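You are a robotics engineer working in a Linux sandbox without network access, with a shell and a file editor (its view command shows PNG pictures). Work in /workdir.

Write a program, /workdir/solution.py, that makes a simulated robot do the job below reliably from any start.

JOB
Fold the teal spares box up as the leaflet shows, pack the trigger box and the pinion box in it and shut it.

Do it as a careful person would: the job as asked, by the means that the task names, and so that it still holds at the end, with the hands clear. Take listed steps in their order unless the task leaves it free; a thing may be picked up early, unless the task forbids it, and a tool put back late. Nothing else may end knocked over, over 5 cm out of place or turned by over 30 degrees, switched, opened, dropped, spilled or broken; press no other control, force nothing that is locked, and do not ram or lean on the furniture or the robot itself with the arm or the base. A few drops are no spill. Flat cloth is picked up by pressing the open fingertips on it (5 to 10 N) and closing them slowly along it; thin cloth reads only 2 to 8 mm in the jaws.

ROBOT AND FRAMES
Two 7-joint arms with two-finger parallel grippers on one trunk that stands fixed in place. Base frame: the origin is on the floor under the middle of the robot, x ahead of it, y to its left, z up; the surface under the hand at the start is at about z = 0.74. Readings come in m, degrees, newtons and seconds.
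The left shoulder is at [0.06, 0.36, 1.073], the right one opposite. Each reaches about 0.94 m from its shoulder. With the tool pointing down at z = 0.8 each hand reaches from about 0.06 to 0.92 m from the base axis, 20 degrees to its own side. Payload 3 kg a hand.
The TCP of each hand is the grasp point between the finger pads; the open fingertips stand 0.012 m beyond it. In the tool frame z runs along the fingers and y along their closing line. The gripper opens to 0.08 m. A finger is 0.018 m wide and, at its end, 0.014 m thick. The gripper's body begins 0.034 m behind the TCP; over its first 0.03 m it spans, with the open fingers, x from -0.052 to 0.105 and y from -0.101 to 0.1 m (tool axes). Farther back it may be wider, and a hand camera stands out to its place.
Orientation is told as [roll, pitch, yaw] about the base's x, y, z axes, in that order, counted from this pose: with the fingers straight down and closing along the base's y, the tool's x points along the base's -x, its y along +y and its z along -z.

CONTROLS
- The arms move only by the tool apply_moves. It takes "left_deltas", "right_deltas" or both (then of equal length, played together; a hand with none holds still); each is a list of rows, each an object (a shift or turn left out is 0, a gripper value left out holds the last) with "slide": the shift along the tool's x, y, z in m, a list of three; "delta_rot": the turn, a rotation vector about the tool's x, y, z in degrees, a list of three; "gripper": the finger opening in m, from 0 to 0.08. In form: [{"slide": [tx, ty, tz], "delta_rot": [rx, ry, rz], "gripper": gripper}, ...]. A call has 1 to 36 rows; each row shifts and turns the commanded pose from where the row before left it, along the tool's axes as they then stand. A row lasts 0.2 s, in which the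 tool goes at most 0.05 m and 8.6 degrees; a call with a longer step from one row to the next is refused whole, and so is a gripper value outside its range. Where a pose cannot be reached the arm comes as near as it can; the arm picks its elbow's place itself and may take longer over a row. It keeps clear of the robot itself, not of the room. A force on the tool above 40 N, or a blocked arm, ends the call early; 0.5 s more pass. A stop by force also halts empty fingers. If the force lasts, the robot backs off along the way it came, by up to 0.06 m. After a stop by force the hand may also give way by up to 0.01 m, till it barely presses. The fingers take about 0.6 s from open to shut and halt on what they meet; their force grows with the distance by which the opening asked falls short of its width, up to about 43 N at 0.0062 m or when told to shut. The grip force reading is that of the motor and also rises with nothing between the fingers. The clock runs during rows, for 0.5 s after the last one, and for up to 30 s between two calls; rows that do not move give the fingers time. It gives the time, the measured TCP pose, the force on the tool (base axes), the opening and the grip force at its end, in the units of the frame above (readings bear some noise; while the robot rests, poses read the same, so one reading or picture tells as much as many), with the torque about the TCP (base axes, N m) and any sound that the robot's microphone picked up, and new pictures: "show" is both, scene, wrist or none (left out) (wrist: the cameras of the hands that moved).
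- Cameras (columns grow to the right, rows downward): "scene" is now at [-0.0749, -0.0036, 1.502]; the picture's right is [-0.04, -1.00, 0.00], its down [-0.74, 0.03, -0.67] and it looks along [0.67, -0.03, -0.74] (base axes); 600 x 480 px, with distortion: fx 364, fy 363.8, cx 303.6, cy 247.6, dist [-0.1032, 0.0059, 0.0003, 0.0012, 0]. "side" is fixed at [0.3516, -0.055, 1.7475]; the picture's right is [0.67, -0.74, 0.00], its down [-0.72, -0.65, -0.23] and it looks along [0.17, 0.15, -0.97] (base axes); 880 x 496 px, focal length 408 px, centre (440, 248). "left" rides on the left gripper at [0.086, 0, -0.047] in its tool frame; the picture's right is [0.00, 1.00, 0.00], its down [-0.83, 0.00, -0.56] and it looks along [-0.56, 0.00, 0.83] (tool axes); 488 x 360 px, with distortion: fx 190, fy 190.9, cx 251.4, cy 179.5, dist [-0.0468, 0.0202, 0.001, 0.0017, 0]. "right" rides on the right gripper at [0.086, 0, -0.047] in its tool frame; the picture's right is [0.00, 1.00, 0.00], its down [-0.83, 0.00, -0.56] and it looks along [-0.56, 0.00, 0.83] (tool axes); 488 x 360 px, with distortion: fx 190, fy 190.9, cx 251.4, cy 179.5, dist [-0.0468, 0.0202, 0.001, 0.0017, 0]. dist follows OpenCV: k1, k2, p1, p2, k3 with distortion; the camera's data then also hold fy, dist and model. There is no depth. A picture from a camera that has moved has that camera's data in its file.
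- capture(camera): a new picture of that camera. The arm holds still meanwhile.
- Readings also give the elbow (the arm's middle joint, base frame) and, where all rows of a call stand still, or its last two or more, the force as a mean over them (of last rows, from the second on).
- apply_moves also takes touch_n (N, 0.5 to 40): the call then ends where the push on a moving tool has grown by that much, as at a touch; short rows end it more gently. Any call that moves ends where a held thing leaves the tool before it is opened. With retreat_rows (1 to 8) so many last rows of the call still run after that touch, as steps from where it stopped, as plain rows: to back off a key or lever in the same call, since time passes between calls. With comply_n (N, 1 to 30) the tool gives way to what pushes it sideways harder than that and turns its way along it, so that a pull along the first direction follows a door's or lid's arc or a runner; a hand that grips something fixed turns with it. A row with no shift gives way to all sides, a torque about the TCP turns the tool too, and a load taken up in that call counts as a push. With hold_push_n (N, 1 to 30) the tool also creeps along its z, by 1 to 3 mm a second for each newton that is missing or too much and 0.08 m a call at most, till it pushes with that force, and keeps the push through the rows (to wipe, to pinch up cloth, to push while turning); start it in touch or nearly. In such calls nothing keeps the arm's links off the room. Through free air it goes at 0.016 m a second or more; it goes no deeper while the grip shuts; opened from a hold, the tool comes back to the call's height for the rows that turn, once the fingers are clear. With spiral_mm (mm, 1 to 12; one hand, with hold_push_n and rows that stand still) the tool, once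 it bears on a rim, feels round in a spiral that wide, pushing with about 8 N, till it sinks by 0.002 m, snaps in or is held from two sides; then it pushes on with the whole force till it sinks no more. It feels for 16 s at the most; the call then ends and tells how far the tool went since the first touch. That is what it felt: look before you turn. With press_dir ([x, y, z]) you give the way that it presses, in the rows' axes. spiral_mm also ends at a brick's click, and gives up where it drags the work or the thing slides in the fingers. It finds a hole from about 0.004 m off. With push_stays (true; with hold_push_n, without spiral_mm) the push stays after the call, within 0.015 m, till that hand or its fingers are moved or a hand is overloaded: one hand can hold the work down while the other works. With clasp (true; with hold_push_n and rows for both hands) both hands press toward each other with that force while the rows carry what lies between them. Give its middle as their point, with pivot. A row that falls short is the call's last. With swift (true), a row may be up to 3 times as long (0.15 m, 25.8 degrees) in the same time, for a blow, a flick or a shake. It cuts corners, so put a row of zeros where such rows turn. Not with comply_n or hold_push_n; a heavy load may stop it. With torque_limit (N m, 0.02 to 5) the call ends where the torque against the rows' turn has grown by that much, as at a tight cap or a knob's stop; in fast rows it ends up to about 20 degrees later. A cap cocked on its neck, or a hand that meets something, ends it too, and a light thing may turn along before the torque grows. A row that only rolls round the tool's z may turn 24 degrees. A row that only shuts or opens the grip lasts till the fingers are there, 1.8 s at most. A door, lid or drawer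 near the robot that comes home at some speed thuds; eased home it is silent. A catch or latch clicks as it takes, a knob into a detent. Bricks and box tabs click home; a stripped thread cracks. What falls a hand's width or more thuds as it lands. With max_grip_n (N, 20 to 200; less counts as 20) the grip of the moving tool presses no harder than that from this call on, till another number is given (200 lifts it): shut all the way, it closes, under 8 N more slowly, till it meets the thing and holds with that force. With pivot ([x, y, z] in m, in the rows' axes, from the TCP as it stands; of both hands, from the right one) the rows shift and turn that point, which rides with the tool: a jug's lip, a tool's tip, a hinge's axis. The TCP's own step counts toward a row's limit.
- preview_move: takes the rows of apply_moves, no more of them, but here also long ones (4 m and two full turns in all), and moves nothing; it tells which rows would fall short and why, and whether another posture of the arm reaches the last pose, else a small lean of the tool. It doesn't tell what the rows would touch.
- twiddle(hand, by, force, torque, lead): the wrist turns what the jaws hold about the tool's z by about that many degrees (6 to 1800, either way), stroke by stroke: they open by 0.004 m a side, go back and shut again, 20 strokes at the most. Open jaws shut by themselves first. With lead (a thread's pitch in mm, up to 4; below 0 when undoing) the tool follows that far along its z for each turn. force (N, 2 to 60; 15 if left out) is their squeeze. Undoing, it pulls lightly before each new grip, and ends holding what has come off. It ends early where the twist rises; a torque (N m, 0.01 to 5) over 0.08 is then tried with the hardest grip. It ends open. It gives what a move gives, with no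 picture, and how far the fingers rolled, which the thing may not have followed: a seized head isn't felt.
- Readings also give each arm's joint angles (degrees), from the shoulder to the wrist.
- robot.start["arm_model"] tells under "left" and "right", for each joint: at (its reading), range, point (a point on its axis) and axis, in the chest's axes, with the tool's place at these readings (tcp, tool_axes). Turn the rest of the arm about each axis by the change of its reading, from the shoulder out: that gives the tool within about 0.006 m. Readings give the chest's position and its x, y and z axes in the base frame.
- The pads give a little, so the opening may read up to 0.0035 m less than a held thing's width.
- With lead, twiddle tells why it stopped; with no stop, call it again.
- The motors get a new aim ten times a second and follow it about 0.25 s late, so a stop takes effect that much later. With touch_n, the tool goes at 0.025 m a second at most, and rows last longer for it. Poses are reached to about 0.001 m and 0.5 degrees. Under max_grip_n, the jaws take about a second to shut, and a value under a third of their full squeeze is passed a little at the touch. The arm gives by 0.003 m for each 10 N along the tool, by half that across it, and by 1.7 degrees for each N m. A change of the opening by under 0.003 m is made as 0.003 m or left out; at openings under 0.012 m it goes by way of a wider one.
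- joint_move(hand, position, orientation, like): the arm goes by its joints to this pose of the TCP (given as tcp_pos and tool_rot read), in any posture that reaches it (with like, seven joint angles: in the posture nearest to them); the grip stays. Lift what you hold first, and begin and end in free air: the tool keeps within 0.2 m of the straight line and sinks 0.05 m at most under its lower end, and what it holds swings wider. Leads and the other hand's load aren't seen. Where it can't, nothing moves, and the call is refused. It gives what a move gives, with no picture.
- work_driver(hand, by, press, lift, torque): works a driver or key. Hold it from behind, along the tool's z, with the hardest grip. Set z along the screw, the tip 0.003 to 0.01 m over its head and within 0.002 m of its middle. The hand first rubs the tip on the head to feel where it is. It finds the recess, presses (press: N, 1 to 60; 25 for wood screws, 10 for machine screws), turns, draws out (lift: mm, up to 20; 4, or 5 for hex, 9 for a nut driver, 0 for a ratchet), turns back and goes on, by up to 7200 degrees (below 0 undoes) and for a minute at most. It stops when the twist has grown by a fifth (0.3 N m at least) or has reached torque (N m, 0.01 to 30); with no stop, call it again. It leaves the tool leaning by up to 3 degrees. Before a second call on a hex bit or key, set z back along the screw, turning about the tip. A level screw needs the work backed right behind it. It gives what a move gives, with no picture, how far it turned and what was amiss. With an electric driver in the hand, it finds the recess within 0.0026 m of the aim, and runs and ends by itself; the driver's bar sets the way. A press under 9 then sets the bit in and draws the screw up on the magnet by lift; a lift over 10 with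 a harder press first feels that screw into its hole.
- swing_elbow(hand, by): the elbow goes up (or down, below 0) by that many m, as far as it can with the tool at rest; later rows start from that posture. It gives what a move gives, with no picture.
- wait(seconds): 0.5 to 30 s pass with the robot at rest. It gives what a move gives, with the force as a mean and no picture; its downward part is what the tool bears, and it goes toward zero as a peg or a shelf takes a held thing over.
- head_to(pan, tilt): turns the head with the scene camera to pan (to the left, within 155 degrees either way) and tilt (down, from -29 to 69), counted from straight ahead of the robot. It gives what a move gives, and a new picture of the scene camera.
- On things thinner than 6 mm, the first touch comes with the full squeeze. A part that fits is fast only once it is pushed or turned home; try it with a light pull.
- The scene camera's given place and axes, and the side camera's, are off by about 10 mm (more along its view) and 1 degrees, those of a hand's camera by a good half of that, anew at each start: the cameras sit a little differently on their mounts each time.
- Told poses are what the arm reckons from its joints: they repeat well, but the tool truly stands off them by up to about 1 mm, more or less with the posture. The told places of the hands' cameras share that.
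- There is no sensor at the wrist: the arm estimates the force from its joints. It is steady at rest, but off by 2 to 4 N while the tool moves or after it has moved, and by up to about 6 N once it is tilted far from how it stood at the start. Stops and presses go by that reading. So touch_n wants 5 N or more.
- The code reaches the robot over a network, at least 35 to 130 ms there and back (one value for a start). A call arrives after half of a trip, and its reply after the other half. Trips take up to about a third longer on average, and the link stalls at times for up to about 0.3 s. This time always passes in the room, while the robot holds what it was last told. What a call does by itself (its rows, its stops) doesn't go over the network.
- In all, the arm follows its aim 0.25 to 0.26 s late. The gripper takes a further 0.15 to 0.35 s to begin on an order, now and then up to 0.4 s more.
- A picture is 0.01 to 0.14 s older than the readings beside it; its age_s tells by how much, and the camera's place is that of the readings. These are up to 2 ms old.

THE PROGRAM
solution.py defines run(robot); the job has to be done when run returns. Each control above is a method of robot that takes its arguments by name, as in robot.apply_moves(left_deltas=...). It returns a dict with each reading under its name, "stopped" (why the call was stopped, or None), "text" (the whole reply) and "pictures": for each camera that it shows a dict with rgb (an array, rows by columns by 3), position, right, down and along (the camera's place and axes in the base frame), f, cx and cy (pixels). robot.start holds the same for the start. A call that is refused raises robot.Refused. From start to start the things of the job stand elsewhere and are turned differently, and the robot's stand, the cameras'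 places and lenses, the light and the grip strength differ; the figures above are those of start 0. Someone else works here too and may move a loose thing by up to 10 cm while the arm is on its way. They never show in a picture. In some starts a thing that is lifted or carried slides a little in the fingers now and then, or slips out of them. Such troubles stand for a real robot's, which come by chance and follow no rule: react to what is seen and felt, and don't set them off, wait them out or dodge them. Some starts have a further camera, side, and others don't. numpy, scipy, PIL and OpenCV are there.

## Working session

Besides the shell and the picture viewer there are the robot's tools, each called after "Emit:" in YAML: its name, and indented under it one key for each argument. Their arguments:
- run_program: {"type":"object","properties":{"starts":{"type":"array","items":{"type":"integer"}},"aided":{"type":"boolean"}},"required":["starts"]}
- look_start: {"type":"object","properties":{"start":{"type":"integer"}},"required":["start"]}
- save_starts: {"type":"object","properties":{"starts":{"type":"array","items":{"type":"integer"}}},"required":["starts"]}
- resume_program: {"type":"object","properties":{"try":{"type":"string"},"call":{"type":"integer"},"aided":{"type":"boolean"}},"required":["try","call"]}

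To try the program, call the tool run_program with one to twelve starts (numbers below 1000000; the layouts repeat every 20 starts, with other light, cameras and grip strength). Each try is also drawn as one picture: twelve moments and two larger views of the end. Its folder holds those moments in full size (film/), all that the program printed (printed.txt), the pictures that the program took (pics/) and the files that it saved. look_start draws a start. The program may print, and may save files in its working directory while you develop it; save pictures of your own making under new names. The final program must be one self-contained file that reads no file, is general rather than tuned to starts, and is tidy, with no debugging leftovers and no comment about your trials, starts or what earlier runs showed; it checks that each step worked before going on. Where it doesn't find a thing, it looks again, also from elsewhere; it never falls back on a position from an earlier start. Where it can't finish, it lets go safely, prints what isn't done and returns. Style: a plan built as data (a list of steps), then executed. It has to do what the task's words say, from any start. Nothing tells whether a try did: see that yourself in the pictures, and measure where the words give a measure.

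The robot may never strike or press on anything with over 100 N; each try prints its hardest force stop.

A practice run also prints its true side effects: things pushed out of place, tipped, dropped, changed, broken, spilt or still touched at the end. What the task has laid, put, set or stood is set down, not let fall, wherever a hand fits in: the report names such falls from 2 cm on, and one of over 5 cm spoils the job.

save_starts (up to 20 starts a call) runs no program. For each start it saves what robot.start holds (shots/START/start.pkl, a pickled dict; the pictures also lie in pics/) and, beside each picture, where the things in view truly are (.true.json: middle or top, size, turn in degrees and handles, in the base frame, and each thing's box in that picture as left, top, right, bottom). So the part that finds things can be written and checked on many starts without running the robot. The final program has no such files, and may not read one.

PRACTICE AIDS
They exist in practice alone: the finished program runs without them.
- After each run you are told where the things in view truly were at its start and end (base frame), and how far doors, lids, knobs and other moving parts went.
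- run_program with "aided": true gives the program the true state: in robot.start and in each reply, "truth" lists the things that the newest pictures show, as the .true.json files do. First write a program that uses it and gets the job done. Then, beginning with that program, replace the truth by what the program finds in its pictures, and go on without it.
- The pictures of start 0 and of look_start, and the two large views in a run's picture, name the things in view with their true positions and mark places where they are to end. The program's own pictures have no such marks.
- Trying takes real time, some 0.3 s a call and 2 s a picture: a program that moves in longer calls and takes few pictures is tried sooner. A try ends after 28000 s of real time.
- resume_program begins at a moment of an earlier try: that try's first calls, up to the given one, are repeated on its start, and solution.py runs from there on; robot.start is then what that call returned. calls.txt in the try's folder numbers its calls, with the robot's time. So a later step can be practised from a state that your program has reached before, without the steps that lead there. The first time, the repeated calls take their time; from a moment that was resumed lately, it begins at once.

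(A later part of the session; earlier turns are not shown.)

```bash
cd /workdir; ls; cat dev/lib.py
```

```text
dev
geom.py
pics
runs
shots
solution.py
start0
truthsum.py
viz.py
import numpy as np, os
from scipy.spatial.transform import Rotation as Rot
R0=np.diag([-1.,1,-1])
def toR(rpy): return Rot.from_euler('xyz',rpy,degrees=True).as_matrix()@R0
def rx(a): return Rot.from_euler('x',a,degrees=True).as_matrix()
def ry(a): return Rot.from_euler('y',a,degrees=True).as_matrix()
def rz(a): return Rot.from_euler('z',a,degrees=True).as_matrix()
fm=lambda v: '('+' '.join(f'{x:.1f}' for x in v)+')'
V=lambda *a: np.array(a,float)
SHORT={'left side':'LS','right side':'RS','left front ear':'LFE','right front ear':'RFE','left back ear':'LBE','right back ear':'RBE','front wall':'FW','wall top':'WT','inner wall':'IW','back wall':'BW','lid':'LID','left lid wing':'LW','right lid wing':'RW','lid flap':'FL'}
class D:
    """dev driver: box frame in mm, z from the table"""
    def __init__(s,robot):
        s.r=robot; s.s=robot.start; s.f=open('log.txt','w'); s.th={}; s.n=0
        s.upd(s.s); s.frame(); s.cmd={h:s.pose(h) for h in ('left','right')}
    def log(s,*a): print(*a,file=s.f,flush=True)
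    def upd(s,rep):
        if 'left_tcp_pos' in rep: s.s=rep
        s.seen={t['name']:t for t in rep.get('truth',[])}
        s.th.update(s.seen)
    def frame(s):
        b=s.th['teal spares box']; c=V(b['centre'][0],b['centre'][1],.74); y=(b['yaw']+90)%180-90
        P={'left side':(-91.5,0),'right side':(91.5,0),'front wall':(0,-81.5),'back wall':(0,81.5)}
        A=[(0,0)]; Bq=[c[:2]*1000]
        for k,v in P.items():
            if 'teal spares box '+k in s.seen: A.append(v); Bq.append(V(*s.seen['teal spares box '+k]['pivot'][:2])*1000)
        A=np.array(A,float); Bq=np.array(Bq)
        if len(A)>=4:
            a=A-A.mean(0); q=Bq-Bq.mean(0)
            y2=np.degrees(np.arctan2((a[:,0]*q[:,1]-a[:,1]*q[:,0]).sum(),(a*q).sum()))
            y=np.clip(y2,y-.5,y+.5); c[:2]=(Bq.mean(0)-rz(y)[:2,:2]@A.mean(0))/1000
        B=rz(y)
        if hasattr(s,'cmd'):
            for h,(p,R) in s.cmd.items(): s.cmd[h]=(B.T@(s.B@p+(s.c-c)*1000),B.T@s.B@R)
        s.c=c; s.B=B
    def ang(s):
        b=s.th['teal spares box']
        o=f"box {np.round(s.B.T@(V(*b['centre'])-s.c)*1000,0)} y{b['yaw']} t{b.get('tilt')} "
        return o+' '.join(f"{v}{s.seen['teal spares box '+k]['now']:.0f}" for k,v in SHORT.items() if 'teal spares box '+k in s.seen and abs(s.seen['teal spares box '+k]['now'])>0.4)
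    def pose(s,h):
        R=s.B.T@toR(s.s[h+'_tool_rot'])
        p=s.B.T@(V(*s.s[h+'_tcp_pos'])-s.c)*1000
        return p+R[:,2]*12,R
    def force(s,h): return s.B.T@V(*s.s[h+'_wrist_force'])
    def rows(s,h,wps,start=None,step=45,rstep=8):
        p,R=start or s.cmd[h]; out=[]
        for w in wps:
            p2=V(*w[0]) if w[0] is not None else p; R2=w[1] if len(w)>1 and w[1] is not None else R; g=w[2] if len(w)>2 else None
            rv=Rot.from_matrix(R.T@R2).as_rotvec(degrees=True)
            n=int(max(np.ceil((np.linalg.norm(p2-p)+12*np.radians(np.linalg.norm(rv)))/step),np.ceil(np.linalg.norm(rv)/rstep),1))
            dp=(p2-p)/n
            for i in range(n):
                Rn=R@Rot.from_rotvec(rv/n,degrees=True).as_matrix()
                d=dp-12*(Rn[:,2]-R[:,2])
                r={'slide':[float(v) for v in R.T@d/1000],'delta_rot':[float(v) for v in rv/n]}
                if g is not None: r['gripper']=g/1000
                out.append(r); R=Rn
            p=p2
        s.cmd[h]=(p,R)
        return out
    def call(s,tag,hs,**kw):
        s.upd(s.r.apply_moves(**kw)); s.n+=1
        if s.s['stopped'] or 'out of reach' in s.s['text'] or 'hold_push_n' in kw or 'comply_n' in kw:
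            for h in hs: s.cmd[h]=s.pose(h)
        for h in hs:
            if np.linalg.norm(s.force(h))<6 and np.linalg.norm(s.cmd[h][0]-s.pose(h)[0])>2.5: s.cmd[h]=s.pose(h)
        s.report(tag,hs)
        if s.s['stopped'] and 'changed by as much' not in s.s['stopped'] and 'left the tool' not in s.s['stopped'] and getattr(s,'strict',1): raise SystemExit
    def report(s,tag,hs):
        o=f"[{s.n}] {tag}: "
        for h in (('left','right') if getattr(s,'both',0) else hs):
            p,R=s.pose(h); o+=f"{h[0]} {fm(p)} F{fm(s.force(h))} g{s.s[h+'_opening']*1000:.1f} "
        o+=s.ang()
        if s.s['stopped']: o+=' TOUCH' if 'changed by as much' in s.s['stopped'] else ' STOP '+str(s.s['stopped'])[11:400]
        extra=[l for l in s.s['text'].split('\n') if not l.startswith(('time','left_','right_','chest','head pan','left joints','right joints','truth','stops so far'))]
        if extra and not s.s['stopped']: o+=' TXT '+' | '.join(extra)[:250]
        s.log(o)
    def go(s,h,*wps,tag='go',step=45,rstep=8,start=None,**kw):
        r=s.rows(h,wps,start,step,rstep); end=s.cmd[h]
        for i in range(0,len(r),36):
            s.call(tag,[h],**{h+'_deltas':r[i:i+36]},**kw)
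            if s.s['stopped']: break
        if s.s['stopped'] and 'left the tool' in s.s['stopped']:
            w=wps[-1]; s.go(h,(end[0],end[1],next((w[2] for w in wps[::-1] if len(w)>2),None)),tag=tag+'+',step=step,**kw)
    def go2(s,lw,rw,tag='go2',step=45,rstep=8,**kw):
        a=s.rows('left',lw,None,step,rstep); b=s.rows('right',rw,None,step,rstep)
        n=max(len(a),len(b)); z={'slide':[0,0,0]}
        a+=[z]*(n-len(a)); b+=[z]*(n-len(b))
        for i in range(0,n,36):
            s.call(tag,['left','right'],left_deltas=a[i:i+36],right_deltas=b[i:i+36],**kw)
            if s.s['stopped']: break
    def look(s,cam='scene'):
        rep=s.r.capture(camera=cam); s.upd(rep); s.n+=1; s.log(f'[{s.n}] look',cam,s.ang()); return rep
    def wait(s,t,hs=()):
        while t>30: s.r.wait(seconds=30); t-=30; s.n+=1
        s.upd(s.r.wait(seconds=t)); s.n+=1; s.report('wait',hs)
    def a(s,k): return s.th['teal spares box '+{v:k for k,v in SHORT.items()}[k]]['now']
    def bx(s): return s.B.T@(V(*s.th['teal spares box']['centre'])-s.c)*1000
    def dirv(s,h,v): return [float(x) for x in s.pose(h)[1].T@V(*v)]
    def hold(s,h,p,R,g=None,f=25,pd=(0,0,-1)):
        s.go(h,((p[0],p[1],p[2]+10),R,g),tag='tohold')
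        s.go(h,((p[0],p[1],p[2]-8),R),touch_n=6,step=2,tag='touch')
        s.go(h,(None,None),(None,None),(None,None),hold_push_n=f,press_dir=s.dirv(h,V(*pd)/np.linalg.norm(pd)),push_stays=True,tag='hold')
def arc(p,a0,a1,u=V(1,0,0),L=45.5,n=None):
    n=n or int(abs(a1-a0)/4+.99)
    f=lambda a: L*((1-np.cos(np.radians(a)))*u+V(0,0,np.sin(np.radians(a))))
    return [(p+f(a)-f(a0),None) for a in np.linspace(a0,a1,n+1)[1:]]

Z=V(0,0,1); X=V(1,0,0); Y=V(0,1,0)
def tool(cam,lean=0,toward=None):
    """fingers down, camera toward cam, upper part leaning by lean degrees toward `toward` (default cam)"""
    x=V(*cam); R=np.stack([x,np.cross(-Z,x),-Z],1)
    t=x if toward is None else V(*toward)
    return Rot.from_rotvec(np.cross(Z,t)*lean,degrees=True).as_matrix()@R
def turn(d,h,p,R,g=None,tag='turn'):
    """move with yaw kept in the arm's range"""
    p0,Ra=d.cmd[h]
    mid=-60 if h=='left' else 40
    def yw(Q):
        Q=d.B@Q; return (np.degrees(np.arctan2(-Q[1,0],-Q[0,0]))-mid+180)%360-180+mid
    dy=yw(R)-yw(Ra); w=[]
    if abs(dy)>100: w.append(((p0+V(*p))/2,rz(dy/2)@Ra,g))
    d.go(h,*w,(p,R,g),tag=tag)
from scipy.optimize import least_squares
def fk(m,q):
    R=np.eye(3); t=np.zeros(3); pts=[]
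    for a,p,dq in zip(m['axis'],m['point'],np.asarray(q)-m['at']):
        pts.append(R@p+t); Q=Rot.from_rotvec(V(*a)*dq,degrees=True).as_matrix()
        t=t+R@(p-Q@p); R=R@Q
    return R@m['tcp']+t,R@np.array(m['tool_axes']).T,pts
def swivel(pts):
    n=pts[4]-pts[0]; n/=np.linalg.norm(n); o=np.cross(Z,n)*np.sign(pts[0][1]); o/=np.linalg.norm(o)
    u=Z-n*n[2]; u/=np.linalg.norm(u); e=pts[3]-pts[0]
    return np.degrees(np.arctan2(e@o,e@u))
def ik(m,p,R,psi):
    def res(q):
        t,Q,pts=fk(m,q); return np.r_[(t-p)*1000,Rot.from_matrix(Q@R.T).as_rotvec(degrees=True)*3,(swivel(pts)-psi)*.3]
    lo,hi=np.array(m['range']).T; lo[1]=0
    return min((least_squares(res,[-20,55,65,115,-65,55,s],bounds=(lo+4,hi-4),max_nfev=40) for s in (-130,40)),key=lambda r:r.cost+1e-5*abs(r.x[6]+45)).x
MODEL={}
def post(d,h,p,R,psi=50):
    m=d.r.start['arm_model'][h]
    Rb=d.B@R; pb=d.c+d.B@(V(*p)-12*R[:,2])/1000
    q=ik(m,pb-V(*d.r.start['chest position']),Rb,psi)
    try: d.upd(d.r.joint_move(hand=h,position=pb.tolist(),orientation=Rot.from_matrix(Rb@R0.T).as_euler('xyz',degrees=True).tolist(),like=q.tolist()))
    except d.r.Refused as e: d.log('REFUSED',str(e)[:300]); raise
    d.n+=1; d.cmd[h]=(V(*p),R); d.report('post',[h])
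def psis(d):
    return [round(swivel(fk(d.r.start['arm_model'][h],d.s[h+'_joint angles'])[2])) for h in ('left','right')]
```

```bash
cd /workdir; cat dev/fold.py; cat dev/mk.sh; cat dev/last.sh; cat dev/crop.py; cat dev/e11.py dev/e14.py dev/e15.py dev/e16.py
```

```text
c_=lambda a: np.cos(np.radians(a)); s_=lambda a: np.sin(np.radians(a))
def up(d,h,z=110):
    p,R=d.pose(h); d.cmd[h]=(p,R) if d.force(h)[2]<12 else d.cmd[h]
    d.go(h,((p[0],p[1],z),None),tag='up')
def lift(d,h,H,u,L,R,g,key,pre=8,to=32):
    P=lambda r,z: H+u*r+Z*z
    d.go(h,(P(L+14,60),R,g),(P(L+14,6),R))
    d.go(h,(P(L+14,-5),R),touch_n=5,step=1,tag='touch table')
    z=d.pose(h)[0][2]
    d.go(h,(P(L+14,z+1),R),(P(L,z+1),R),touch_n=6,step=2,tag='touch edge')
    r=(d.pose(h)[0]-H)@u
    q=P(r-pre,z+.3)
    d.go(h,(P(r+1,z+.3),R),(q,R),(q,R),*arc(q,0,to,u=-u,L=L,n=6),tag='lift')
    d.go(h,(P(r+5,L*np.sin(np.radians(to))),R),tag='back')
    return r-9-L,z
def bend(d,h,H,u,L,R,a0,a1,dwell,tilt=28,z0=0.3):
    """second stroke and over-bend"""
    c=lambda a: np.cos(np.radians(a)); s=lambda a: np.sin(np.radians(a))
    def W(r,z,t=0):
        Q=Rot.from_rotvec(np.cross(Z,u)*t,degrees=True).as_matrix()
        return (H+u*r+Z*z+Q@u*9,Q@R)
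    zt=max(L*s(a0)-7,1.2); e=L*s(a0)-zt
    w=[W(L+5,z0+zt)]
    for b in np.linspace(a0,70,9):
        t=max(0,b-25)*.36
        w.append(W(L*c(b)+1.5*s(b)-3-e*s(t),z0+L*s(b)-e*c(t),t))
    r=L-9
    for b in np.linspace(85,a1,7):
        w.append(W(r*c(b)+1.5*s(b),1.5+r*s(b)-1.5*c(b),min(tilt,16+(b-70)*.3)))
    d.go(h,*w,tag=f'bend {a1}',step=15)
    d.wait(dwell,[h])
    d.go(h,*w[-2:-7:-1],W(L*.8,L-5,14),W(L+10,L+40,10),tag='back',step=25)
def ear(d,h,sx,sy,R,a1=132,dwell=7,r=40,a0=-28,g=50):
    def W(b,extra=0,z=None):
        z=7+11*s_(max(b,0)) if z is None else z
        dd=V(-sx*s_(b),sy*c_(b),0); n=V(sx*c_(b),sy*s_(b),0)
        return (V(sx*(92.5-g/2-7),sy*78,z)+r*dd+(7*abs(n[0])+9*abs(n[1])+1.5+extra)*n,R,g)
    p,Q,_=W(a0,8)
    d.go(h,((p[0],p[1],70),R,g),((p[0],p[1],60),R,g),W(a0,8),*[W(b) for b in np.linspace(a0,20,5)],tag=f'ear {sx} {sy}')
    d.go(h,*[W(b) for b in np.linspace(32,90,6)],tag=f'ear 90')
    d.go(h,*[W(b) for b in np.linspace(100,a1,4)],tag=f'ear max')
    d.wait(dwell,[h])
    w=[W(b,0,z) for b,z in zip(np.linspace(a1,80,5)[1:],(14,12,10,8))]+[W(76,10,7)]
    d.go(h,*w,w[-1],(w[-1][0]+Z*55,R),tag='back')
def sides(d):
    post(d,'left',(60,200,200),tool(-X)); post(d,'right',(-60,-150,200),tool(-X,20))
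    d.go2([((160,0,150),tool(-X),80)],[((-60,0,150),tool(-X,20),80)])
    d.hold('right',(-35,0,6),tool(-X,20),f=30,pd=(-.2,0,-1))
    d.frame(); d.log(psis(d))
    e,z=lift(d,'left',V(91.5,0,0),X,45.5,tool(-X),80,'RS')
    d.frame()
    bend(d,'left',V(91.5,0,0),X,45.5,tool(-X),9,158,8)
    d.log(psis(d))
    up(d,'right')
    d.go2([((60,200,200),tool(-X))],[((-150,-60,110),tool(-X))])
    post(d,'left',(60,200,200),tool(X,-3),62); d.look(); d.frame()
    d.go('left',((35,25,110),tool(X,-2)))
    d.hold('left',(35,25,4),tool(X,-2),f=30,pd=(-.1,0,-1))
    d.frame(); d.log(psis(d))
    e,z=lift(d,'right',V(-91.5,-15,0),-X,45.5,tool(-X),80,'LS')
    d.frame()
    bend(d,'right',V(-91.5,-15,0),-X,45.5,tool(-X),9,158,8)
    d.log(psis(d))
    up(d,'left')
    d.go2([((0,220,200),None)],[((-60,-200,200),None)])
def ears(d):
    d.look(); d.frame()
    post(d,'left',(0,220,200),tool(Y)); post(d,'right',(0,-200,200),tool(-Y)); d.look(); d.frame()
    d.go('left',((0,62,100),None))
    d.hold('left',(0,62,3),tool(Y),f=20)
    for sx in (1,-1): ear(d,'right',sx,-1,tool(-Y))
    d.log(psis(d))
    up(d,'left'); d.go2([((0,150,100),None)],[((0,-55,100),None,80)])
    d.hold('right',(0,-55,3),tool(-Y),f=20)
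    for sx in (1,-1): ear(d,'left',sx,1,tool(Y),r=36)
    d.log(psis(d))
    up(d,'right')
def front(d):
    d.look(); d.frame()
    d.go2([((0,35,100),tool(Y),80)],[((0,-192,120),tool(-Y),80)])
    d.hold('left',(0,35,3),tool(Y),f=28)
    d.frame()
    H=V(0,-81.5,0); u=-Y; R=tool(-Y); h='right'
    e0,z0=lift(d,h,V(0,-126.6,0),u,51,R,80,'FW',pre=7,to=40)
    def W(r,z,t=0,e=0):
        Q=Rot.from_rotvec(np.cross(Z,u)*t,degrees=True).as_matrix()
        return (H+u*(r+e0)+Z*(z+z0)+Q@(u*9-Z*e),Q@R)
    d.go(h,W(102,1.2),tag='s2 low',step=15)
    C=91
    E=lambda b: W(C*c_(b),C*s_(b),min(22,(b-8)*1.0),11)
    d.go(h,E(8),E(12),E(16),E(20),E(25),tag='s2a',step=15)
    d.go(h,E(30),E(35),E(40),tag='s2b',step=15)
    d.go(h,E(47),E(54),E(60),tag='s2c',step=15)
    w=[W(26,59,22),W(14,56,22),W(3,55,22),W(-1,55,22)]
    d.go(h,*w[:2],tag='s2d',step=15); d.go(h,*w[2:],tag='s2e',step=15)
    d.wait(5,[h])
    d.go(h,W(30,50,22),W(70,50,22),W(90,130),tag='back')
    up(d,'left'); d.go('left',((0,60,100),None))
    d.hold('left',(0,60,3),tool(Y),f=28)
def roll(d,x=0):
    if d.a('FW')<30: raise SystemExit
    h='right'
    def W(T,s,w=None,fw=90,phi=25):
        a=np.clip(T-24,T*.45,97)
        B=V(x,-81.5-44.9*c_(fw)+6.6*s_(a),46.4+6.6*c_(a)); dd=V(0,s_(T),c_(T)); n=V(0,-c_(T),s_(T)); e=V(0,c_(phi),s_(phi))
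        P=B+s*dd+(1.5+max(0,-14*e@n))*n
        if w is None: w=(P[1]+84.5)/c_(phi)
        return (P-e*w/2,tool(-X,phi,-Y),w)
    d.go(h,((x,-190,130),tool(-X,25,-Y),40))
    d.go(h,((x,-178,60),None),tag='down')
    d.go(h,((x,-134,70),None),W(22,26,40,82),tag='in',step=20)
    d.go(h,W(35,25,40),W(45,25,40),tag='T45',step=8)
    d.go(h,W(60,26,44),W(75,31,48),tag='T75',step=8)
    d.go(h,W(88,37),tag='T90',step=8)
    d.cmd['left']=d.pose('left'); d.go('left',((0,60,20),None),((0,64,58),tool(Y,8)),((0,108,62),tool(Y)),tag='off')
    d.go(h,W(105,38,phi=16),tag='T105',step=5)
    d.go(h,W(120,38,phi=8),tag='T120',step=5)
    d.go(h,W(135,38,phi=2),tag='T135',step=5)
    d.go(h,W(150,38,phi=0),tag='T147',step=5)
    d.hold('left',(0,108,3),tool(Y),f=30); d.both=1
    p,R=d.pose(h); w=d.s[h+'_opening']*1000
    d.go(h,((p[0],p[1]-3,p[2]),None,w-6),(None,None),(None,None),tag='sq1')
    d.go(h,((p[0],p[1]-7,p[2]),None,0),(None,None),(None,None),(None,None),tag='squeeze'); d.log([l for l in d.s['text'].split('\n') if 'oun' in l or 'lick' in l],d.s[h+'_gripper_force'])
    for f in (15,24,30):
        d.go(h,*[(None,None)]*8,hold_push_n=f,press_dir=d.dirv(h,(0,-1,0)),tag=f'push {f}'); d.log([l for l in d.s['text'].split('\n') if 'oun' in l or 'lick' in l],d.s[h+'_gripper_force'])
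    p,R=d.pose(h); d.cmd[h]=(p,R)
    up(d,'left',60)
    d.go(h,(None,None,40),(None,None),tag='open')
    up(d,h)
def wings(d,aw=120):
    d.look(); d.frame()
    post(d,'right',(-60,-50,200),tool(-X,20)); post(d,'left',(60,300,200),tool(-X))
    d.go2([((150,218,150),tool(-X),40)],[((-60,205,150),tool(-X,20),80)])
    d.go('right',((-35,205,60),None))
    d.hold('right',(-35,205,8),tool(-X,20),f=30,pd=(-.2,0,-1))
    d.frame(); d.log(psis(d))
    lift(d,'left',V(87,218,0),X,37,tool(-X),40,'RW',to=36)
    bend(d,'left',V(87,218,0),X,37,tool(-X),12,aw,8)
    up(d,'right')
    d.go2([((60,340,200),tool(-X))],[((-150,60,110),tool(-X))])
    post(d,'left',(60,300,200),tool(X,-3),70); d.look(); d.frame()
    d.go('left',((40,230,110),tool(X,-2),60),((40,230,60),None))
    d.hold('left',(40,230,6),tool(X,-2),f=30,pd=(-.1,0,-1))
    d.frame(); d.log(psis(d))
    d.go('right',((-170,150,110),None,20))
    lift(d,'right',V(-87,192,0),-X,37,tool(-X),20,'LW',to=36)
    bend(d,'right',V(-87,192,0),-X,37,tool(-X),12,aw,8)
    d.log(psis(d))
    up(d,'left')
    d.go2([((0,380,200),None)],[((-60,0,200),None)])
def flap(d,af=170):
    post(d,'left',(0,380,200),tool(Y)); post(d,'right',(0,0,200),tool(-Y,15)); d.look(); d.frame()
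    d.go('right',((0,172,100),tool(-Y,12),80))
    d.hold('right',(0,172,5),tool(-Y,12),f=30,pd=(0,-.1,-1))
    d.frame(); d.log(psis(d))
    lift(d,'left',V(0,280,0),Y,36,tool(Y),80,'FL',to=36)
    bend(d,'left',V(0,280,0),Y,36,tool(Y),12,af,8,tilt=22)
    up(d,'right')
    d.go2([((0,380,200),None)],[((0,0,200),None)])
def holdtop(d,lean=30,f=20):
    R=tool(-Y,lean)
    d.go('right',((0,-80,110),R,80))
    d.hold('right',(0,-80,52),R,f=f)

def lidpt(bw,lid,s,n=0):
    """point s along the lid from its hinge, n outside of its middle plane"""
    a=bw+lid
    return V(0,81.5+45.5*c_(bw)+s*c_(a)+n*s_(a),1.5+45.5*s_(bw)+s*s_(a)-n*c_(a))
def under(bw,lid,L,lean,e=19):
    """fingertip pose whose inner face carries the lid's end e from the tip (or whose corner pushes its back)"""
    a=bw+lid; R=tool(Y,lean); f=-R[:,2]; n=V(0,c_(lean),-s_(lean))
    if a<=90-lean: return (lidpt(bw,lid,L,1.5)-f*e+n*9,R)
    k=1 if a<180-lean else -1
    return (lidpt(bw,lid,L-e,1.5)+n*9*k,R)
def corner(bw,lid,s,lean):
    R=tool(Y,lean); n=V(0,c_(lean),-s_(lean))
    return (lidpt(bw,lid,s,1.5)+n*9,R)
def cpt(y,z,lean):
    return (V(0,y+9*c_(lean),z-9*s_(lean)),tool(Y,lean))
def raise_lid(d,L,dwell=2):
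    h='left'
    d.go('right',((0,-35,90),tool(-Y),80))
    d.hold('right',(0,-35,3),tool(-Y),f=30); d.frame()
    lift(d,h,V(0,127,0),Y,L,tool(Y),80,'LID',pre=5,to=42)
    R=tool(Y,25)
    d.go(h,((0,127+L+25,90),R,80),((0,127+L+25,7),R),((0,127+L-2,7),R),tag='under')
    d.go(h,*[under(b,l,L,t) for b,l,t in ((3,14,25),(6,22,32),(9,28,45))],corner(10,32,L-21,55),corner(12,45,L-29,55),corner(12,60,L-39,55),corner(10,75,L-54,52),tag='ramp',step=20)
    d.go(h,corner(8,80,85,48),corner(8,82,40,36),cpt(134,20,28),cpt(134,8,22),tag='slide',step=15)
    d.go(h,cpt(120,7.5,22),touch_n=6,step=2,tag='touch')
    B=lambda b,t,r=40,lo=0: cpt(81.5+r*c_(b)+1.5*s_(b),1.5+r*s_(b)-lo,t)
    d.go(h,B(8,22),B(8,22),B(16,22),B(26,23),tag='b26',step=10)
    d.go(h,B(36,25),B(48,27),B(60,28),tag='b60',step=10)
    d.go(h,B(72,28),B(84,28),B(92,28),tag='b92',step=10)
    d.wait(dwell,[h])
    d.go(h,B(70,28),B(50,28),((0,300,45),None),((0,330,200),tool(Y)),((0,330,270),tool(Y)),tag='back')
    d.look()
    d.cmd['right']=d.pose('right')
    d.go('right',((0,-35,62),None),((0,-90,110),tool(-Y,20)),tag='off')
def flatten(d):
    h='left'; R=tool(Y)
    holdtop(d,30)
    d.go(h,((0,60,270),R),((0,60,190),R),tag='over')
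    d.go(h,*[((0,105+150*c_(a),36+150*s_(a)),R) for a in (90,75,60,45,30,15)],tag='lay',step=30)
    d.go(h,((0,240,45),R),((0,180,45),R),tag='in')
    d.go(h,((0,180,14),R),tag='down',step=10)
    d.hold(h,(0,180,3),R,f=15)
    d.wait(8,[h])
    up(d,h); up(d,'right'); d.look()

def reraise(d,L=153):
    h='left'
    d.go('right',((0,-35,90),tool(-Y),80))
    d.hold('right',(0,-35,3),tool(-Y),f=25); d.frame()
    R=tool(Y,25)
    d.go(h,((0,127+L+45,90),R,80),((0,127+L+40,7),R),((0,127+L-2,7),R),tag='under')
    d.go(h,*[under(b,l,L,t) for b,l,t in ((6,12,25),(12,17,32),(18,20,45))],corner(24,24,L-21,55),tag='ramp',step=20)
    d.go(h,corner(30,32,L-29,55),corner(35,40,L-39,55),corner(40,45,L-54,52),corner(45,42,60,45),tag='ramp',step=20)
    B=lambda b,t,r=35,lo=0: cpt(81.5+r*c_(b)+1.5*s_(b),1.5+r*s_(b)-lo,t)
    d.go(h,cpt(132,60,34),cpt(132,20,26),B(40,26),tag='down',step=15)
    d.go(h,B(60,28),B(75,28),B(92,28),tag='b92',step=10)
    d.wait(6,[h])
    d.go(h,B(70,28),B(50,28),((0,300,45),None),((0,330,200),tool(Y)),((0,330,270),tool(Y)),tag='back')
    d.cmd['right']=d.pose('right')
    d.go('right',((0,-35,62),None),((0,-90,110),tool(-Y,20)),tag='off')
#!/bin/bash
cat /workdir/dev/lib.py /workdir/dev/fold.py /workdir/dev/$1.py > /workdir/solution.py
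#!/bin/bash
# last.sh [n] [cols] [drop-regex]
cd /workdir; r=$(ls -d runs/* | sort -t/ -k2 -n | tail -1); echo $r; cat $r/log.txt | tail -${1:-200} | sed -E "s/ ?(${3:-ZZZ})-?[0-9]+//g" | sed -E 's/([0-9])\.[0-9]/\1/g; s/ g(79|80)//g; s/ t0//; s/\. +/ /g; s/\.\]/]/; s/hand out of reach, approached as far as the arm can//; s/box \[ */b[/; s/-0 /0 /g; s/  +/ /g' | cut -c1-${2:-230}; tail -5 $r/printed.txt
import sys,glob; sys.path.insert(0,'/workdir')
from viz import *
# crop.py out.png half  file1 file2 ... : crops round the box's true centre
out=sys.argv[1]; T=[]
for f in sys.argv[3:]:
    im=np.array(Image.open(f).convert('RGB')); a=im.astype(int)
    m=((a[...,1]>a[...,0]*1.45)&(a[...,2]>a[...,0]*1.3)&(a[...,1]>40)).astype('uint8')
    n,l,st,c=cv2.connectedComponentsWithStats(cv2.morphologyEx(m,cv2.MORPH_OPEN,np.ones((5,5)))); k=1+np.argmax(st[1:,4])
    x,y,w,h=st[k,:4]; H=int(sys.argv[2]) or int(max(w,h)*.6)
    cx,cy=x+w//2,y+h//2
    T.append(np.array(Image.fromarray(im).crop((cx-H,cy-H*3//4,cx+H,cy+H*3//4)).resize((640,480),Image.BICUBIC)))
while len(T)%2: T.append(T[0]*0)
Image.fromarray(np.vstack([np.hstack(T[i:i+2]) for i in range(0,len(T),2)])).save(out)
def run(robot):
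    d=D(robot)
    snd=lambda: d.log([l for l in d.s['text'].split('\n') if not l.startswith(('left','right','chest','head','time','truth'))],[k for k in d.s if not k.startswith(('left','right'))])
    try:
        d.look(); d.frame()
        d.go('right',((0,-78,80),tool(-Y),80))
        d.go('right',((0,-78,40),None),touch_n=6,step=2,tag='touch'); snd()
        for f in (10,20,30):
            d.go('right',*[(None,None)]*8,hold_push_n=f,tag=f'push {f}'); snd()
        up(d,'right')
        d.go('right',((0,-10,90),tool(Y*0+X*0-Y),80),show='wrist')
    except SystemExit: pass
    d.look('side'); d.look()
def corner(bw,lid,s,lean=None):
    if lean is None: lean=min(60,140-bw-lid)
    R=tool(Y,lean); n=V(0,c_(lean),-s_(lean))
    return (lidpt(bw,lid,s,1.5)+n*9,R)
def cpt(y,z,lean):
    return (V(0,y+9*c_(lean),z-9*s_(lean)),tool(Y,lean))
def run(robot):
    d=D(robot); h='left'
    try:
        d.go('right',((0,-120,200),None))
        post(d,'left',(0,340,200),tool(Y)); post(d,'right',(0,-120,200),tool(-Y,20)); d.look(); d.frame()
        d.go('right',((0,-35,90),tool(-Y)))
        d.hold('right',(0,-35,3),tool(-Y),f=30); d.frame()
        lift(d,'left',V(0,127,0),Y,189,tool(Y),80,'LID',pre=5,to=38)
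        L=189; R=tool(Y,25)
        d.go(h,((0,127+L+25,90),R,80),((0,127+L+25,6),R),((0,127+L-2,6),R),tag='under')
        d.go(h,*[under(b,l,L,t) for b,l,t in ((3,14,25),(6,22,32),(9,28,45))],corner(10,32,168,55),corner(12,45,160,55),corner(12,60,150,55),corner(10,75,135,52),tag='ramp',step=20)
        d.go(h,corner(8,84,85,48),corner(8,86,40,36),tag='slide',step=15)
        d.go(h,cpt(134,20,28),tag='l28',step=10)
        d.go(h,cpt(134,8,22),tag='l22',step=10)
        d.go(h,cpt(120,7.5,22),touch_n=6,step=2,tag='touch')
        B=lambda b,t,r=40,lo=0: cpt(81.5+r*c_(b)+1.5*s_(b),1.5+r*s_(b)-lo,t)
        d.go(h,B(8,22),B(8,22),tag='pre')
        for b,t in ((16,22),(26,23),(36,25),(48,27),(60,28),(72,28),(84,28),(94,28)):
            d.go(h,B(b,t),tag=f'b{b}',step=10)
        d.wait(2,[h])
        d.look('side')
        d.go(h,B(70,28),B(50,28),((0,300,45),None),((0,330,200),tool(Y)),((0,330,270),tool(Y)),tag='back')
        d.look()
        up(d,'right')
    except SystemExit: pass
    d.look('side'); d.look()
def run(robot):
    d=D(robot); h='left'
    try:
        flatten(d)
        d.go('right',((0,-120,200),tool(-Y)))
        wings(d,162); flap(d,116)
        d.go('right',((0,-60,200),tool(-Y)))
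        reraise(d)
    except SystemExit: pass
    d.look('side'); d.look()
def run(robot):
    d=D(robot); h='left'
    B=lambda b,t,r=35,lo=0: cpt(81.5+r*c_(b)+1.5*s_(b),1.5+r*s_(b)-lo,t)
    try:
        holdtop(d,40)
        d.go(h,((0,260,110),tool(Y,58),80),corner(40,35,105,58),corner(50,42,70,48),cpt(126,65,36),cpt(126,28,28),tag='ramp',step=20)
        d.go(h,B(62,28),B(75,28),tag='b75',step=10)
        d.go(h,B(93,28),tag='b92',step=10)
        d.go(h,B(93,14),tag='l14',step=10)
        d.go(h,B(93,0),tag='l0',step=10)
        d.go(h,B(93,0,25),tag='r30',step=10)
        d.look('side')
        d.go(h,((0,100,35),None),((0,100,160),None),tag='off')
        for a in (45,55,65,72):
            d.go(h,(lidpt(90,a,70,1.5)+Y*9,tool(Y)),tag=f'lid {a}',step=10)
        d.cmd['right']=d.pose('right')
        d.go('right',((0,-85,56),None),((0,-160,90),None),((0,-200,200),tool(-Y)),tag='off')
        d.go(h,(lidpt(90,82,70,1.5)+Y*9,tool(Y)),tag=f'lid 82',step=10)
        d.go(h,((0,18,44),None),touch_n=25,step=2,tag='press')
        d.wait(8,[h]); d.log(d.s['text'][-200:])
        up(d,h,150)
        d.wait(10,[h])
    except SystemExit: pass
    d.go(h,((0,300,250),None))
    d.look('side'); d.look()
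```

```bash
cd /workdir; ls runs | tail -3; ls runs/057_start14 runs/057_start14/pics; tail -12 runs/057_start14/calls.txt | cut -c1-200
```

```text
055_start14
056_start14
057_start14
runs/057_start14:
calls.txt
film
film.png
log.txt
pics
printed.txt
solution.py

runs/057_start14/pics:
201_scene.json
201_scene.png
217_scene.json
217_scene.png
219_scene.json
219_scene.png
240_scene.json
240_scene.png
259_scene.json
259_scene.png
289_side.json
289_side.png
290_scene.json
290_scene.png
229 474.9 s apply_moves
230 476.1 s apply_moves
231 478.0 s apply_moves
232 480.3 s apply_moves
233 482.5 s apply_moves
234 484.7 s apply_moves
235 486.5 s apply_moves
236 493.1 s wait
237 497.1 s apply_moves
238 499.5 s apply_moves
239 499.7 s capture
240 499.9 s capture
```

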